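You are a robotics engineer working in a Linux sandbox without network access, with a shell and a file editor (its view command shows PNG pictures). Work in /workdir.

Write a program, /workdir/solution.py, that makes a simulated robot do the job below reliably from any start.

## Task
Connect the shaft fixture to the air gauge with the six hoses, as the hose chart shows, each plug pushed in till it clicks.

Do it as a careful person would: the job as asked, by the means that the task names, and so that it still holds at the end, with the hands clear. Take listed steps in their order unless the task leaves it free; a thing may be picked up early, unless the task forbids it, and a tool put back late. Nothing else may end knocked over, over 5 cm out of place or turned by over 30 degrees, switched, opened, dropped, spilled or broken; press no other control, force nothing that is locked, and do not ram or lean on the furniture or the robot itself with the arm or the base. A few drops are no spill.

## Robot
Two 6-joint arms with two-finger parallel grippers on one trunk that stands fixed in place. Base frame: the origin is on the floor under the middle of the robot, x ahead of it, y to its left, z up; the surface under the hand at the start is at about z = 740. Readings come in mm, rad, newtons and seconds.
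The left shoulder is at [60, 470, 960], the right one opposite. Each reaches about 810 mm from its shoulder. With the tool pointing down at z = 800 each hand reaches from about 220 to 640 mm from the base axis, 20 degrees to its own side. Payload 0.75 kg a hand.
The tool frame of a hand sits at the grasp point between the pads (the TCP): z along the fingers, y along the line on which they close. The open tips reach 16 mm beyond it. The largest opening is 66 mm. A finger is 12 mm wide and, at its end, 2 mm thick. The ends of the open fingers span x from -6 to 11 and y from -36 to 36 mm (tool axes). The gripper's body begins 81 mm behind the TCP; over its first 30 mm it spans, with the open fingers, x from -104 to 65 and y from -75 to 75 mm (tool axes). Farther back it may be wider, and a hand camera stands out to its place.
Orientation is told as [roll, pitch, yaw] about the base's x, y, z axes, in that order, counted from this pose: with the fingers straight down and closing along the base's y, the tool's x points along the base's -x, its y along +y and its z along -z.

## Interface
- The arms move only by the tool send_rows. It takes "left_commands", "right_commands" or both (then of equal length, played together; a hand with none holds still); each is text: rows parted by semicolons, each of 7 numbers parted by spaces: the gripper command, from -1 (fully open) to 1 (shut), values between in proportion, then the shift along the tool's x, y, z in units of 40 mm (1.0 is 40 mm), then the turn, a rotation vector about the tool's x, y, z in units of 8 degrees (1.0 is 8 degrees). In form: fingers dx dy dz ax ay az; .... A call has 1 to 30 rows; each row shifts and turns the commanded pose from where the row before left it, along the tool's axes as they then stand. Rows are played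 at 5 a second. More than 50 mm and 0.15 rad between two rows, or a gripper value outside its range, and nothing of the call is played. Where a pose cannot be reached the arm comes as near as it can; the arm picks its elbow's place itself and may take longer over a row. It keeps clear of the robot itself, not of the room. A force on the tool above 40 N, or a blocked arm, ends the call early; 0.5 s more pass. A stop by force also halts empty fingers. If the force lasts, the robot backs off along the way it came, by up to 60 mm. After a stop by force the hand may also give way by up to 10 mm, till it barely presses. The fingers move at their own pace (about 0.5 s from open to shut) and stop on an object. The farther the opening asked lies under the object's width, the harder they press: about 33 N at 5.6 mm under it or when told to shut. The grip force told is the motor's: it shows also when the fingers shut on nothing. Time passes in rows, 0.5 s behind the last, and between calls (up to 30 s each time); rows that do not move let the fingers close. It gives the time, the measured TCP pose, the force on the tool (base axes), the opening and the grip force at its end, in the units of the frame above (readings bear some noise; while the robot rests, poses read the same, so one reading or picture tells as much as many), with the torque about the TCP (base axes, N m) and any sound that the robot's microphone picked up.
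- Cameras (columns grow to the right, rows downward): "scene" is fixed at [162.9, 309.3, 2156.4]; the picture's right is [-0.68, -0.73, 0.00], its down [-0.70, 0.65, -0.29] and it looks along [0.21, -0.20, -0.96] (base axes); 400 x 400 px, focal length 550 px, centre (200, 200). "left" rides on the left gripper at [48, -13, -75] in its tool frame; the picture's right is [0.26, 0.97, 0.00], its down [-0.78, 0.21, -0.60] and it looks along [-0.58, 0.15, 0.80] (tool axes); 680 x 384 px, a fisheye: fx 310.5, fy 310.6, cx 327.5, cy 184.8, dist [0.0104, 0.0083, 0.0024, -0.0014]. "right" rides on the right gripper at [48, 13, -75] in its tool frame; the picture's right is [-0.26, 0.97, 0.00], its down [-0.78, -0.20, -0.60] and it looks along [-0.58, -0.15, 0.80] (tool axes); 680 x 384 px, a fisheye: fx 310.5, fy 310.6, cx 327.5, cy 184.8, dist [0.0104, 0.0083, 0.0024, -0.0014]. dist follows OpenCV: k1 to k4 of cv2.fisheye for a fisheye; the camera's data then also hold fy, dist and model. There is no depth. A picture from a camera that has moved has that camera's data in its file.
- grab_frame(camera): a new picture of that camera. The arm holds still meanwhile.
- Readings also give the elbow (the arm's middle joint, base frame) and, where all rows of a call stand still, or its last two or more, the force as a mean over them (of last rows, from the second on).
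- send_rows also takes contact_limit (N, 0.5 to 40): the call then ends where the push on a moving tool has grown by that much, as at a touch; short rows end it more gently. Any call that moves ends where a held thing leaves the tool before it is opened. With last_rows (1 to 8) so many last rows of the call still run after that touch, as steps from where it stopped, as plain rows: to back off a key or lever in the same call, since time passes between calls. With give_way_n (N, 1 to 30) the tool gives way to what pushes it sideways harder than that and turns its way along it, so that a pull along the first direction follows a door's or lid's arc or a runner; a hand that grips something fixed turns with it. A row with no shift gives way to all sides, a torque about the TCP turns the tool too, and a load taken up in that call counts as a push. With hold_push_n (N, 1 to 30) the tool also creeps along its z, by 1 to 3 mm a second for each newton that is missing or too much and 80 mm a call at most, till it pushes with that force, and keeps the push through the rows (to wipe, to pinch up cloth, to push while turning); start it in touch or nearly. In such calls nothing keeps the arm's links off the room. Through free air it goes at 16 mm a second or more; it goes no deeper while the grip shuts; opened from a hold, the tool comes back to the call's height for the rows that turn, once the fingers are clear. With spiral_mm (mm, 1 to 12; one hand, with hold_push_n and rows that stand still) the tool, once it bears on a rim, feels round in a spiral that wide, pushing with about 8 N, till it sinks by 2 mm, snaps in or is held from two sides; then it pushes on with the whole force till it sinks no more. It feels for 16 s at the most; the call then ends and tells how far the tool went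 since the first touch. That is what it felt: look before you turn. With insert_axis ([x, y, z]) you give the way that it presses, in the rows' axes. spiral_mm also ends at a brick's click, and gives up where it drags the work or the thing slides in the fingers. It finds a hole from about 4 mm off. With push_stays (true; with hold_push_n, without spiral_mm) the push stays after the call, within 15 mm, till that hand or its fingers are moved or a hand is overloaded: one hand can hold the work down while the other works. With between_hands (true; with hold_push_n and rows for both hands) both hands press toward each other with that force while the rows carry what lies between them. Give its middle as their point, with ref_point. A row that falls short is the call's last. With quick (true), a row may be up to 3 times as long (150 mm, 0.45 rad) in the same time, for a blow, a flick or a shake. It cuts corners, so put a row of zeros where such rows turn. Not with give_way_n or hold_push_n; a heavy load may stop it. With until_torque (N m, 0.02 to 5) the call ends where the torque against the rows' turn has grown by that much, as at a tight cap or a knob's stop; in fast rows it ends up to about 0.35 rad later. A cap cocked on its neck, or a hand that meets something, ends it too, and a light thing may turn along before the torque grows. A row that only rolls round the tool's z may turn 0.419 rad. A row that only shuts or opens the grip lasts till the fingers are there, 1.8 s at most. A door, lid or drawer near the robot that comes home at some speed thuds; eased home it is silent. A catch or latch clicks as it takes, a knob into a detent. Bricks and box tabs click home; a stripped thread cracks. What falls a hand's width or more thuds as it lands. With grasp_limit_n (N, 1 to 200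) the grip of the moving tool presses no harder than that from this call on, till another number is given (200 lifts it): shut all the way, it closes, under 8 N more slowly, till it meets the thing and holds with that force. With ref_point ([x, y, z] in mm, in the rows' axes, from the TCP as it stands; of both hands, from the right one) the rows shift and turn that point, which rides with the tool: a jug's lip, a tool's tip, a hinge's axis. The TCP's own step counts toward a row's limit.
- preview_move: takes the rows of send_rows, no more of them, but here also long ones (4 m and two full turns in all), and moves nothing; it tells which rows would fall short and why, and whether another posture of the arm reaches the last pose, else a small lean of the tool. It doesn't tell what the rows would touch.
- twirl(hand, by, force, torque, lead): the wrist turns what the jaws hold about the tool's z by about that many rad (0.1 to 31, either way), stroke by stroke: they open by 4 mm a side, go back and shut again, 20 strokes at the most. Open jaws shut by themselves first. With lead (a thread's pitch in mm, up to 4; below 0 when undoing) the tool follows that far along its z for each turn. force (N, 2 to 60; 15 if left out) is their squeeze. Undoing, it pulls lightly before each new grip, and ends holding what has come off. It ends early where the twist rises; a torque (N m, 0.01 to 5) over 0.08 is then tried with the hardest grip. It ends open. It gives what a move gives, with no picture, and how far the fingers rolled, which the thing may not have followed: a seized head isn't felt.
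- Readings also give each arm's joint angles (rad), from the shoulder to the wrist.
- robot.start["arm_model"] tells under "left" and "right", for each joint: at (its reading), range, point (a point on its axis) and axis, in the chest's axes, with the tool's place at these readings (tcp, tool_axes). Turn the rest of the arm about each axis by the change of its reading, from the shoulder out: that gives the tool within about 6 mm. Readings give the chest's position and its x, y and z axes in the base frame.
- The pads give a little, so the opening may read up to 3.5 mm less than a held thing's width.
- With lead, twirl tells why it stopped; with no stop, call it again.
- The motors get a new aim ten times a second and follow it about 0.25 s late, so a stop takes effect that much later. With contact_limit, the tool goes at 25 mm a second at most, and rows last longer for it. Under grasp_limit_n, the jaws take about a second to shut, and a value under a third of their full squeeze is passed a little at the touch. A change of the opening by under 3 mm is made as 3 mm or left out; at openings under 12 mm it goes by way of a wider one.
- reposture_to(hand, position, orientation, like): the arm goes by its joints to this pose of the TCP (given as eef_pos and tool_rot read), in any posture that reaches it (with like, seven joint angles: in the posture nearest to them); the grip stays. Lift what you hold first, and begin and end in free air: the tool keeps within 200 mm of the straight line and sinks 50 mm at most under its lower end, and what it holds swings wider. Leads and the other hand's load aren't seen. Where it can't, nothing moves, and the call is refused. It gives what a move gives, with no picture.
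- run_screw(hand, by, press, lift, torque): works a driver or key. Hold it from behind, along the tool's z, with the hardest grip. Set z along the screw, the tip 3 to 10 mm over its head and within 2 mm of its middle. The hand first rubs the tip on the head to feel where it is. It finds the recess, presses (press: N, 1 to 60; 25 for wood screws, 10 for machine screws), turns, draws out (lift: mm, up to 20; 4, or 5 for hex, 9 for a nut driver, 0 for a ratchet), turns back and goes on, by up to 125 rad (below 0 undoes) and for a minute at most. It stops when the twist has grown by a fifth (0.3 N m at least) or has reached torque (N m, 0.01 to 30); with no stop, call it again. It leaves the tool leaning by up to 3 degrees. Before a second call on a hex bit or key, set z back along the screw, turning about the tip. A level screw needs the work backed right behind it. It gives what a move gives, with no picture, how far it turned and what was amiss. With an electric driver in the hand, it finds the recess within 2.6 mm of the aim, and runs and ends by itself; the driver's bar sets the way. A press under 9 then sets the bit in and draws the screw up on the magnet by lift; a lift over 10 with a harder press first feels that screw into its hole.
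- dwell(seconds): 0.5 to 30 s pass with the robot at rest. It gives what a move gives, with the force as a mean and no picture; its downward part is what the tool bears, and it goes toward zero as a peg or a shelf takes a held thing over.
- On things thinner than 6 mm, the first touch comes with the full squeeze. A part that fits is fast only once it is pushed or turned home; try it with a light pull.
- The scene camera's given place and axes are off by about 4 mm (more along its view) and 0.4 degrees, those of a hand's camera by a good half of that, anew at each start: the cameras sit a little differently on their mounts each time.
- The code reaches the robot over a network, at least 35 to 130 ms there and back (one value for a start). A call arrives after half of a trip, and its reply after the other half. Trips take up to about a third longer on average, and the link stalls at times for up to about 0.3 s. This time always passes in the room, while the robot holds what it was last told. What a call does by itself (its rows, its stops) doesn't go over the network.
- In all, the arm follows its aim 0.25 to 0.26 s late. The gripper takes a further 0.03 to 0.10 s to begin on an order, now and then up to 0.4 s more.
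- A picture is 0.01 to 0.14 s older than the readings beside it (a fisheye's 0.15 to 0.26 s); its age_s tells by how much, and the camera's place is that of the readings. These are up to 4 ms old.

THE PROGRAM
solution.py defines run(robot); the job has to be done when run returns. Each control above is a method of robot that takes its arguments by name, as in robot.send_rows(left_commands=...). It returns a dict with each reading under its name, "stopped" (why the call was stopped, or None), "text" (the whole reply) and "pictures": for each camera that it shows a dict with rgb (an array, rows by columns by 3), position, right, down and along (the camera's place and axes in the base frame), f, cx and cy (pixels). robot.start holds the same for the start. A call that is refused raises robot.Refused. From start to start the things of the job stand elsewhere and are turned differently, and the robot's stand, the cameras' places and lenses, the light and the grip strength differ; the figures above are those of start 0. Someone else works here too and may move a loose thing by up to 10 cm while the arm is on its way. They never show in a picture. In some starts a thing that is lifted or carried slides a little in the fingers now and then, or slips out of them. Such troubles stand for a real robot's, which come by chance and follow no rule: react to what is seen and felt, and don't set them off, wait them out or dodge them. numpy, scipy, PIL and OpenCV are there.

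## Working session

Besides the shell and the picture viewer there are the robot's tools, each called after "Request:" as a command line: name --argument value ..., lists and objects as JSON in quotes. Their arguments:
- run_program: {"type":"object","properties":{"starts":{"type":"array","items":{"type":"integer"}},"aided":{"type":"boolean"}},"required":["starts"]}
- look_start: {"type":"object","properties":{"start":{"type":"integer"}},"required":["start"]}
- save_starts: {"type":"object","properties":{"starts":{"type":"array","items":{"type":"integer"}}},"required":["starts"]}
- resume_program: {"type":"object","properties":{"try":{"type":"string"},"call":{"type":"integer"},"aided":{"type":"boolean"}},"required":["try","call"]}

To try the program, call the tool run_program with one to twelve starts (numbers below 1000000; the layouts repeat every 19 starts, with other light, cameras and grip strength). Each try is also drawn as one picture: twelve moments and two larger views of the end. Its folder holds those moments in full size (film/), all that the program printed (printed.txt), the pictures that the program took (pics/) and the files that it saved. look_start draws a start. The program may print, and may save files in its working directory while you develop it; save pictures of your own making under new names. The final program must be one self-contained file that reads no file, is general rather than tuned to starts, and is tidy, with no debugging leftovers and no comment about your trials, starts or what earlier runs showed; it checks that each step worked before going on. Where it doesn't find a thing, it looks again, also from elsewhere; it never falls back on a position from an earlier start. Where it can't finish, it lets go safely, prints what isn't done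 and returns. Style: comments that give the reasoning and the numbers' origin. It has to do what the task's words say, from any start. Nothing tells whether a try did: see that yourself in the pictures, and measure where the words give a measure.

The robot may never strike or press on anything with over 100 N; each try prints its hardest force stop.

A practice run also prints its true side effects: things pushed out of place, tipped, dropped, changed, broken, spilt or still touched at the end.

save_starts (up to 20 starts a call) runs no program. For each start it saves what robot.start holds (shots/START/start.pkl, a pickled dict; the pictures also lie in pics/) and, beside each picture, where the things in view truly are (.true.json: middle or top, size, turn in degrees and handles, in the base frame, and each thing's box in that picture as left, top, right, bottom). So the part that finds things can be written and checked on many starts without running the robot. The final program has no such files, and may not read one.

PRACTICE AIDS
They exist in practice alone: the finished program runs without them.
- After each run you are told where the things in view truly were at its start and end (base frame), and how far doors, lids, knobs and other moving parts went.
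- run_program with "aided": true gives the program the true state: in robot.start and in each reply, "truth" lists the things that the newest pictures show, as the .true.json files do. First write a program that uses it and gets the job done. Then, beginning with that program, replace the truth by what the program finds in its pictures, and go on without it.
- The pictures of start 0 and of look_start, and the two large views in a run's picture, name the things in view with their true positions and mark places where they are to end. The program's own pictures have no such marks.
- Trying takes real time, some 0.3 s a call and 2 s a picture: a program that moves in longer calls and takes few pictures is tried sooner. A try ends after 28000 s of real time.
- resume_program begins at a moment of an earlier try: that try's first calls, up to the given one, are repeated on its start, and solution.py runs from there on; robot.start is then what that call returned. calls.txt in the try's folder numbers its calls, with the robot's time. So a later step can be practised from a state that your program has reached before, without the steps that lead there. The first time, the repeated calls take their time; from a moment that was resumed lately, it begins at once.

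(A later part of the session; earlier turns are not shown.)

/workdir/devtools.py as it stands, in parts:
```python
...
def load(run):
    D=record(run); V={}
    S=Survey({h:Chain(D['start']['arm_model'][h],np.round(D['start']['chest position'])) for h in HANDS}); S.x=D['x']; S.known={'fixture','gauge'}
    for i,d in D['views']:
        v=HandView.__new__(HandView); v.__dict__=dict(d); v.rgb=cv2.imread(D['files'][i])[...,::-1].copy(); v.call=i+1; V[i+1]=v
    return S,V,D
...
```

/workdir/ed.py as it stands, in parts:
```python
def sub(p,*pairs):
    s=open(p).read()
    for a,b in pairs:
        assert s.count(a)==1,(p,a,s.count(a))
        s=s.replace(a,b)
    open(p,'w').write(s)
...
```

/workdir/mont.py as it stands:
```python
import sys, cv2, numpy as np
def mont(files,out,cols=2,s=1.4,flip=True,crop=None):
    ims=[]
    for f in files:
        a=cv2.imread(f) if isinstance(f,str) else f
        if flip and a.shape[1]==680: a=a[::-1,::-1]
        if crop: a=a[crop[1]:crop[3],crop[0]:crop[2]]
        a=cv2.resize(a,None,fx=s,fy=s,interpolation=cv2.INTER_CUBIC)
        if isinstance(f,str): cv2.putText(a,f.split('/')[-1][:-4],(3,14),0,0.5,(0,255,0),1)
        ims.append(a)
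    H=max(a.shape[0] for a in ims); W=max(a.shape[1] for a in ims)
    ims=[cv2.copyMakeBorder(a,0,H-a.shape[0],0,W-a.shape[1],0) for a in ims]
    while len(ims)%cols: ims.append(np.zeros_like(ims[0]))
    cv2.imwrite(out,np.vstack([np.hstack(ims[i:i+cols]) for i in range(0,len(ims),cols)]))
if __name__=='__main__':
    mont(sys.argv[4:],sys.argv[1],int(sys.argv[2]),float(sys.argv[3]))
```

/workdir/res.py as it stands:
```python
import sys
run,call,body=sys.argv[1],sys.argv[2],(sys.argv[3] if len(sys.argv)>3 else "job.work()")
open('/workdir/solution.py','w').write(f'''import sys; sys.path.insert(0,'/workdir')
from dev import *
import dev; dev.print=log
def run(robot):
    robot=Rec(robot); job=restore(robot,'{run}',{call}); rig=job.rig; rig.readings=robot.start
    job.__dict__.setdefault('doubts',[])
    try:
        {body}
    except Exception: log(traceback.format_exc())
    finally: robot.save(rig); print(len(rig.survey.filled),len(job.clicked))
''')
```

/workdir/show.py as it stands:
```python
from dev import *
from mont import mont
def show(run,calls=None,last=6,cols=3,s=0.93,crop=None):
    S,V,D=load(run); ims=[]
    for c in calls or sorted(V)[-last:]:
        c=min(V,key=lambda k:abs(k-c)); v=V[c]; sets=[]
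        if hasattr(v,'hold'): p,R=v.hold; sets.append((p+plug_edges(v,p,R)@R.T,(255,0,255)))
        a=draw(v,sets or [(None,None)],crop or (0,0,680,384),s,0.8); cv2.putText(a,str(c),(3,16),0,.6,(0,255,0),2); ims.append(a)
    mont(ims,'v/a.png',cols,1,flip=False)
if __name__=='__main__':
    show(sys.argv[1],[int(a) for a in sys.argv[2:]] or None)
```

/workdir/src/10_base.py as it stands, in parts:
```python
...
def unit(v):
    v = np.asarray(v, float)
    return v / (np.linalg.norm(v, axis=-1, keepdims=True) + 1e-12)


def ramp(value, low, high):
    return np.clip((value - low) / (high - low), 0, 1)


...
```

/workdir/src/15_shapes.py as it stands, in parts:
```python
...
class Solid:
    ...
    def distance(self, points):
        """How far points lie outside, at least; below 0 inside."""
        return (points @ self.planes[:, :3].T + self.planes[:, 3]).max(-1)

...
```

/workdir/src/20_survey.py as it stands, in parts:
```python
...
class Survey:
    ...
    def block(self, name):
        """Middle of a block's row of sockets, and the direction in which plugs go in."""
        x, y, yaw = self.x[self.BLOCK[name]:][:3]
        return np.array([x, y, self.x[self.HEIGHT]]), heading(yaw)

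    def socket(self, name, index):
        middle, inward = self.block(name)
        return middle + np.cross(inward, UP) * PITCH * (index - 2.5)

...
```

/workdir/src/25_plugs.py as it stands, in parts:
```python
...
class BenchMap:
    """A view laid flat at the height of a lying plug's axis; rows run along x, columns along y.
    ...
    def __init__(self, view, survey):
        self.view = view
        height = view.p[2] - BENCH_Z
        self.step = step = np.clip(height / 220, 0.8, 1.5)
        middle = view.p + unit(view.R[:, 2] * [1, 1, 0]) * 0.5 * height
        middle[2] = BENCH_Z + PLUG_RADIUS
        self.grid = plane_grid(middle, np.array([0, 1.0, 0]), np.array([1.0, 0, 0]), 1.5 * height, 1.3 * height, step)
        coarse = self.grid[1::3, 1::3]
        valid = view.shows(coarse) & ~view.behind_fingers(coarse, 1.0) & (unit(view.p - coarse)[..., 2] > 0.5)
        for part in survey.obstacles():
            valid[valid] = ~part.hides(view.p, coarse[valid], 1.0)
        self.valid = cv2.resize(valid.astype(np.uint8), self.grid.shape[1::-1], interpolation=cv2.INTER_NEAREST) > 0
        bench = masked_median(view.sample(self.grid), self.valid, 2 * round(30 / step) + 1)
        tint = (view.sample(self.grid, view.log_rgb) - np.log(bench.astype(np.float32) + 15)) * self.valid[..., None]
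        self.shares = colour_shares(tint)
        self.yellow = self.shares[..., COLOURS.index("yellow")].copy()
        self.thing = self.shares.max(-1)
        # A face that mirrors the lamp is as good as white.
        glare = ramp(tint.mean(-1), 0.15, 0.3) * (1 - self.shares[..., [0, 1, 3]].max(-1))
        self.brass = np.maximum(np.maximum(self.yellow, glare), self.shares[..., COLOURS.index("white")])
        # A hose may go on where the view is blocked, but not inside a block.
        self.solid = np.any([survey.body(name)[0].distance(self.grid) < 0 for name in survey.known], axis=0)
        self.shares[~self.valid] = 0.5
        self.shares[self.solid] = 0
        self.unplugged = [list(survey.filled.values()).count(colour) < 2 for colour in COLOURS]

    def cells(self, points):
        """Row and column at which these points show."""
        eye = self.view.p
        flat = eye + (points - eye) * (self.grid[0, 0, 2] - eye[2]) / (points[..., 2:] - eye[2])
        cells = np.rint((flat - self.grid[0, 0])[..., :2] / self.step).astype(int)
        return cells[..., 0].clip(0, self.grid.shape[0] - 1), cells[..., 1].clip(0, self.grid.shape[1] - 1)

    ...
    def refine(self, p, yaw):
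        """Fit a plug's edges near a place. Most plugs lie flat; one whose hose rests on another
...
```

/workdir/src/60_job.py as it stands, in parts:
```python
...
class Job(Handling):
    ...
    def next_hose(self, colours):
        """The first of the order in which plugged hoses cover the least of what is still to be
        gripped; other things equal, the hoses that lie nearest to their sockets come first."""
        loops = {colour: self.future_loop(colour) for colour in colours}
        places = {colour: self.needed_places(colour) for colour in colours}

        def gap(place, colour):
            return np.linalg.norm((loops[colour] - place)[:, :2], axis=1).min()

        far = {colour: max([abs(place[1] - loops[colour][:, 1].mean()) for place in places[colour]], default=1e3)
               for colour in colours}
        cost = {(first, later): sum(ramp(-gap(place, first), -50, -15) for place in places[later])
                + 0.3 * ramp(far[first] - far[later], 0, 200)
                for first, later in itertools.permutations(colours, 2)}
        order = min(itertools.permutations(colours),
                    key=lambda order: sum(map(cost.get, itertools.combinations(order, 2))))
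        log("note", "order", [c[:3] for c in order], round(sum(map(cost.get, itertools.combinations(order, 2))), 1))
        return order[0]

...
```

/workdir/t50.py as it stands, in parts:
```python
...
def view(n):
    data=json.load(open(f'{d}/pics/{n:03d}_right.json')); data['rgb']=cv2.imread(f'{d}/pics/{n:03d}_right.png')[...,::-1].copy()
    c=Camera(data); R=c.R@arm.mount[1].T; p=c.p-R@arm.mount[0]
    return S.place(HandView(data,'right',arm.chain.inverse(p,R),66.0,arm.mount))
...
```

View /workdir/v/a.png

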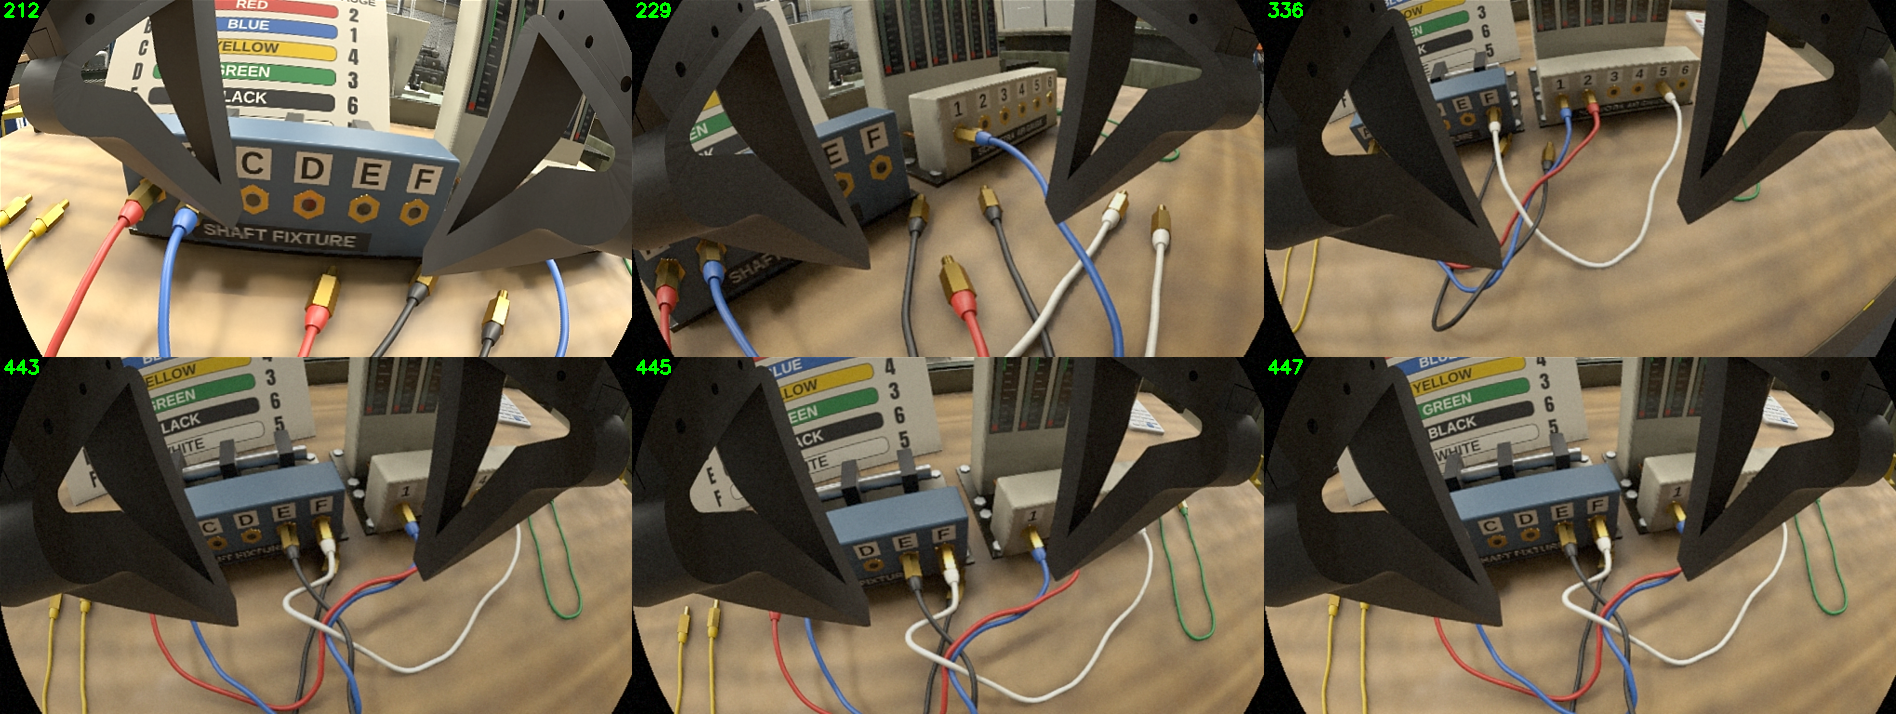

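```bash
cd /workdir && sed -n 1,145p src/15_shapes.py && grep -n "def obstacles" -A22 src/20_survey.py && grep -n "def body" -A25 src/20_survey.py; grep -n "scan" runs/035_start88/out.txt | head -18 | cut -c1-220
```

```text
# ==================================================================================================
# Shapes of the plugs and the fingers, and how they are fitted to a picture
# ==================================================================================================

class Solid:
    """A convex body, given by its corners."""

    def __init__(self, corners):
        self.corners = np.array(corners, float)
        hull = ConvexHull(self.corners)
        self.planes = np.unique(hull.equations.round(5), axis=0)
        normals = hull.equations[:, :3]
        pairs = [(i, j, np.delete(hull.simplices[i], k)) for i, row in enumerate(hull.neighbors)
                 for k, j in enumerate(row) if i < j and normals[i] @ normals[j] < 0.999]
        self.edges = np.array([self.corners[ends] for _, _, ends in pairs])
        self.sides = np.array([normals[[i, j]] for i, j, _ in pairs])

    def outline(self, eye, creases=True):
        """The edges that show from `eye`, cut into pieces of 5 mm at most."""
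        facing = (unit(eye - self.edges[:, :1]) * self.sides).sum(-1) > 0
        sharp = creases & ((self.sides[:, 0] * self.sides[:, 1]).sum(-1) < 0.75)
        pieces = []
        for a, b in self.edges[facing.any(1) & (sharp | ~facing.all(1))]:
            cuts = np.linspace(a, b, int(np.ceil(np.linalg.norm(b - a) / 5)) + 1)
            pieces += zip(cuts, cuts[1:])
        return np.array(pieces).reshape(-1, 2, 3)

    def distance(self, points):
        """How far points lie outside, at least; below 0 inside."""
        return (points @ self.planes[:, :3].T + self.planes[:, 3]).max(-1)

    def hides(self, eye, points, margin=-0.2):
        """Which lines of sight pass through the body, grown by `margin` mm."""
        outside = self.planes[:, :3] @ eye + self.planes[:, 3] - margin
        rate = (points - eye) @ self.planes[:, :3].T + 1e-9
        crossing = -outside / rate
        return np.where(rate < 0, crossing, 0).max(-1) < np.where(rate > 0, crossing, 1).min(-1).clip(max=1)


def box(origin, ahead, depth, half_width, height):
    return Solid([origin + x * ahead + y * np.cross(UP, ahead) + z * UP
                  for x in depth for y in (-half_width, half_width) for z in height])


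def lathe(sides, *rings):
    """A body round the x axis through rings of (x, radius), with a corner on the y axis."""
    angles = np.arange(sides) * 2 * np.pi / sides
    return Solid([(x, r * np.cos(a), r * np.sin(a)) for x, r in rings for a in angles])


# A plug, as measured in the hand cameras' pictures, with its middle at 0 and its tip at +x:
# brass nipple, brass hexagon (14 mm across the flats), coloured boot.
PLUG_TIP, PLUG_SHOULDER, PLUG_RADIUS = 25.0, 11.0, 7.0
PLUG = (lathe(16, (PLUG_TIP, 4.0), (PLUG_SHOULDER, 4.0)),
        lathe(6, (PLUG_SHOULDER, 8.08), (-13.0, 8.08)),
        lathe(16, (-13.0, 6.5), (-17.0, 6.2), (-25.0, 4.0)))


FINGERTIP = np.array([3.0, 0.0, 16.0])      # middle of the fingers' end edge, in the tool frame


def finger(side, opening):
    """A finger's wedge and its knuckle in the tool frame, as triangulated in the pictures."""
    wedge = [(-1.9, 0.2, 16), (7.8, 0.2, 16), (-1.9, 2.1, 16), (7.8, 2.1, 16),
             (-33.6, 8.9, -75), (26.7, 2, -75), (-10, 40, -75), (26.7, 40.6, -75)]
    knuckle = [(x, y, z) for y in (3, 28) for x, z in ((20, -44), (27, -47), (29, -56), (22, -75), (10, -75))]
    return [Solid((np.array(part) + [0, opening / 2, 0]) * [1, side, 1]) for part in (wedge, knuckle)]


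@functools.lru_cache(maxsize=None)
def fingers(opening):
    return finger(1, opening) + finger(-1, opening)


@functools.lru_cache(maxsize=None)
def gripper_points(opening):
    """Points along the edges of the fingers and of the gripper's body, in the tool frame."""
    body = Solid([(x, y, z) for x in (-104, 70) for y in (-75, 75) for z in (-81, -160)])
    edges = np.concatenate([part.edges for part in [body, *fingers(opening)]])
    return np.linspace(edges[:, 0], edges[:, 1], 12).reshape(-1, 3)


def edge_strength(view, pieces, reach):
    """How much the colour changes across each piece of edge, at offsets of up to `reach` pixels.

    Gives the pieces' unit normals in the picture, their lengths, and the strengths (0 to 1) at
    steps of a quarter pixel. Logarithms make a change count alike in light and shade.
    """
    ends = view.project(pieces)
    along = ends[:, 1] - ends[:, 0]
    normals = unit(along[:, ::-1] * [1, -1])
    offsets = np.arange(-4 * reach - 3, 4 * reach + 4) / 4
    change = 0
    for share in (0.1, 0.3, 0.5, 0.7, 0.9):
        uv = ((ends[:, 0] + share * along)[:, None] + offsets[:, None] * normals[:, None]).astype(np.float32)
        line = cv2.remap(view.log_rgb, uv[..., 0], uv[..., 1], cv2.INTER_LINEAR, borderMode=cv2.BORDER_REPLICATE)
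        change = change + (line[:, 6:] - line[:, :-6]) / 5
    change = np.linalg.norm(change, axis=-1)
    return normals, np.linalg.norm(along, axis=1), change / (change + 0.15)


def fit_edges(view, pieces_at, pose_of, x, spread):
    """Lay a body's edges on those of a picture; gives the best x and the edges' mean strength.

    pose_of(x) places the body, pieces_at(p, R) lists its visible edges (in its own frame), and
    `spread` tells how far each number of x may be off. Many candidates are scored at once,
    since each shifts each piece of edge along its normal in proportion.
    """
    first, x, spread = np.array(x, float), np.array(x, float), np.array(spread, float)
    draws = np.random.default_rng(0).normal(size=(2500, len(x)))
    draws[0] = 0
    strength = 0.0
    for scale in (1.0, 0.4, 0.15, 0.06):
        p, R = pose_of(x)
        pieces = pieces_at(p, R)
        pieces = pieces[view.shows(p + pieces.mean(1) @ R.T)]
        if len(pieces) < 8:
            return x, 0.0
        middles = [view.project(q + pieces.mean(1) @ S.T) for q, S in map(pose_of, [x, *(x + np.diag(spread) / 50)])]
        moves = (np.array(middles[1:]) - middles[0]) * 50
        reach = int(min(40, 2 + 3 * scale * np.linalg.norm(moves, axis=(0, 2)).max()))
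        normals, lengths, table = edge_strength(view, p + pieces @ R.T, reach)
        steps = scale * draws
        cells = np.rint(4 * (steps @ (moves * normals).sum(-1) + reach)).astype(int).clip(0, 8 * reach)
        scores = table[np.arange(len(pieces)), cells] @ lengths / lengths.sum()
        best = np.argmax(scores - 0.003 * (((x - first) / spread + steps) ** 2).sum(1))
        x, strength = x + steps[best] * spread, scores[best]
    return x, strength


def plug_edges(view, p, R):
    """The pieces of edge that a plug at this pose shows, past itself and past the fingers."""
    eye = (view.p - p) @ R
    pieces = np.concatenate([part.outline(eye) for part in PLUG])
    middles = pieces.mean(1)
    hidden = np.any([part.hides(eye, middles) for part in PLUG], axis=0)
    return pieces[~hidden & ~view.behind_fingers(p + middles @ R.T, 0.3)]


def finger_edges(view, p, R):
    """The outline of the fingers' ends against the bench, with the tool at this pose."""
    eye, parts = (view.p - p) @ R, fingers(round(view.width, 1))
    pieces = np.concatenate([wedge.outline(eye, creases=False) for wedge in parts[::2]])
    middles = pieces.mean(1)
    return pieces[(middles[:, 2] > -30) & ~np.any([knuckle.hides(eye, middles, 2) for knuckle in parts[1::2]], axis=0)]
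165:    def obstacles(self):
166-        """The blocks, and the plugs in them with the first 20 mm of hose, which hardly gives way."""
167-        mouths = [(self.socket(*socket), self.block(socket[0])[1]) for socket in self.filled]
168-        plugs = [Solid([*box(mouth, inward, (-38, 0), 8, (-8, 8)).corners, mouth - 58 * inward])
169-                 for mouth, inward in mouths]
170-        return plugs + [part for name in sorted(self.known) for part in self.body(name)]
171-
172-    def place(self, view):
173-        """Give a hand's view its true place, and the true tool pose at that moment."""
174-        x = self.x[self.ARM[view.hand]:][:12]
175-        chain = self.chains[view.hand]
176-        read_p, read_R, _, _ = chain.forward(view.q)
177-        p, R, view.joint_points, view.joint_axes = chain.forward(view.q + x[:6])
178-        change = R @ read_R.T
179-        view.p = p + change @ (view.told_p - read_p) + R @ x[6:9]
180-        view.R = turn(R @ x[9:12]) @ change @ view.told_R
181-        view.tool_R = change @ view.told_R @ view.mount_R.T
182-        view.tool_p = view.p - view.tool_R @ (view.mount_p + x[6:9])
183-        return view
184-
185-    def anchor(self, view):
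186-        """Tie the camera's mount to the fingertips that it sees; tells whether they were clear."""
187-        shift, strength = fit_edges(view, lambda p, R: finger_edges(view, p, R),
157:    def body(self, name):
158-        """A block with its base plate, measured in the pictures; x runs inward from the face."""
159-        middle, inward = self.block(name)
160-        sizes = [((0, 130), 107, (-45, 38)), ((-4, 140), 119, (-45, -39))]
161-        if name == "gauge":
162-            sizes.append(((92, 170), 110, (-45, 300)))
163-        return [box(middle, inward, *size) for size in sizes]
164-
165-    def obstacles(self):
166-        """The blocks, and the plugs in them with the first 20 mm of hose, which hardly gives way."""
167-        mouths = [(self.socket(*socket), self.block(socket[0])[1]) for socket in self.filled]
168-        plugs = [Solid([*box(mouth, inward, (-38, 0), 8, (-8, 8)).corners, mouth - 58 * inward])
169-                 for mouth, inward in mouths]
170-        return plugs + [part for name in sorted(self.known) for part in self.body(name)]
171-
172-    def place(self, view):
173-        """Give a hand's view its true place, and the true tool pose at that moment."""
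174-        x = self.x[self.ARM[view.hand]:][:12]
175-        chain = self.chains[view.hand]
176-        read_p, read_R, _, _ = chain.forward(view.q)
177-        p, R, view.joint_points, view.joint_axes = chain.forward(view.q + x[:6])
178-        change = R @ read_R.T
179-        view.p = p + change @ (view.told_p - read_p) + R @ x[6:9]
180-        view.R = turn(R @ x[9:12]) @ change @ view.told_R
181-        view.tool_R = change @ view.told_R @ view.mount_R.T
182-        view.tool_p = view.p - view.tool_R @ (view.mount_p + x[6:9])
8:[24] scan [('red', 464, 95, -28, 0.95), ('yel', 532, 279, 3, 0.94), ('red', 437, 46, -30, 0.87), ('yel', 492, -74, -32, 0.71)]
9:[26] scan [('bla', 475, -71, 12, 1.01), ('bla', 490, -126, 14, 0.99), ('red', 463, 96, -29, 0.98), ('yel', 532, 224, -2, 0.95), ('yel', 532, 280, 4, 0.9)]
10:[28] scan [('blu', 420, -121, 5, 0.98), ('whi', 430, -234, -40, 0.94), ('whi', 402, -269, -41, 0.92), ('red', 462, 96, -29, 0.91), ('red', 435, 47, -28, 0.91)]
21:[59] scan [('whi', 435, -230, -41, 0.97), ('bla', 493, -120, 17, 0.97), ('bla', 479, -65, 11, 0.95), ('gre', 577, -395, -27, 0.95), ('whi', 408, -266, -42, 0.94), ('gre', 549, -444, -28, 0.88), ('blu', 425, -116, 3, 0
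22:[61] scan [('whi', 436, -230, -40, 0.99), ('whi', 409, -266, -40, 0.97), ('bla', 479, -65, 11, 0.96), ('red', 466, 101, -30, 0.94), ('bla', 488, -122, 20, 0.89), ('yel', 543, 221, 41, 0.81)]
23:[63] scan [('bla', 479, -65, 13, 0.99), ('bla', 495, -120, 15, 0.98), ('blu', 425, -116, 6, 0.96), ('whi', 409, -266, -40, 0.96), ('blu', 404, -178, -1, 0.94), ('whi', 437, -230, -39, 0.93), ('red', 440, 52, -29, 0.89
29:[71] scan [('bla', 479, -64, 14, 0.98), ('blu', 425, -117, 3, 0.97), ('bla', 494, -120, 15, 0.96), ('whi', 409, -266, -40, 0.95), ('whi', 435, -229, -40, 0.93), ('red', 439, 52, -31, 0.93), ('blu', 404, -178, 0, 0.91)
30:[73] scan [('blu', 425, -117, 5, 0.97), ('whi', 409, -266, -40, 0.97), ('whi', 435, -229, -40, 0.95), ('blu', 404, -178, -1, 0.86), ('bla', 478, -65, 13, 0.83), ('red', 440, 53, -26, 0.8), ('bla', 494, -120, 17, 0.81)
36:[87] scan [('red', 439, 52, -29, 0.9), ('blu', 388, 23, 46, 0.89), ('blu', 415, -167, -9, 0.81)]
39:[90] scan [('blu', 388, 24, 46, 0.93), ('bla', 493, -62, -4, 0.9), ('red', 440, 52, -28, 0.88), ('red', 467, 102, -28, 0.87)]
61:[121] scan [('whi', 365, -186, -83, 0.98), ('blu', 429, -156, -52, 0.95), ('whi', 409, -188, -86, 0.94), ('red', 439, 51, -32, 0.82), ('bla', 495, -128, -23, 0.79), ('red', 465, 100, -37, 0.78)]
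63:[123] scan [('whi', 366, -186, -83, 0.91), ('bla', 495, -123, -33, 0.91), ('blu', 431, -157, -50, 0.89), ('whi', 410, -188, -84, 0.88)]
87:[156] scan [('red', 466, 101, -30, 0.98), ('red', 441, 52, -28, 0.86)]
89:[158] scan [('red', 466, 101, -28, 0.97), ('yel', 534, 231, 2, 0.89), ('red', 440, 53, -26, 0.81)]
110:[188] scan [('whi', 394, -161, -87, 0.91), ('red', 441, 50, -19, 0.81)]
112:[190] scan [('whi', 395, -163, -87, 0.96), ('red', 431, 53, -13, 0.73)]
113:[192] scan [('red', 441, 50, -19, 0.85), ('whi', 393, -162, -87, 0.74)]
120:[208] scan [('red', 497, -1, -16, 0.93), ('bla', 477, -110, -41, 0.92)]
```

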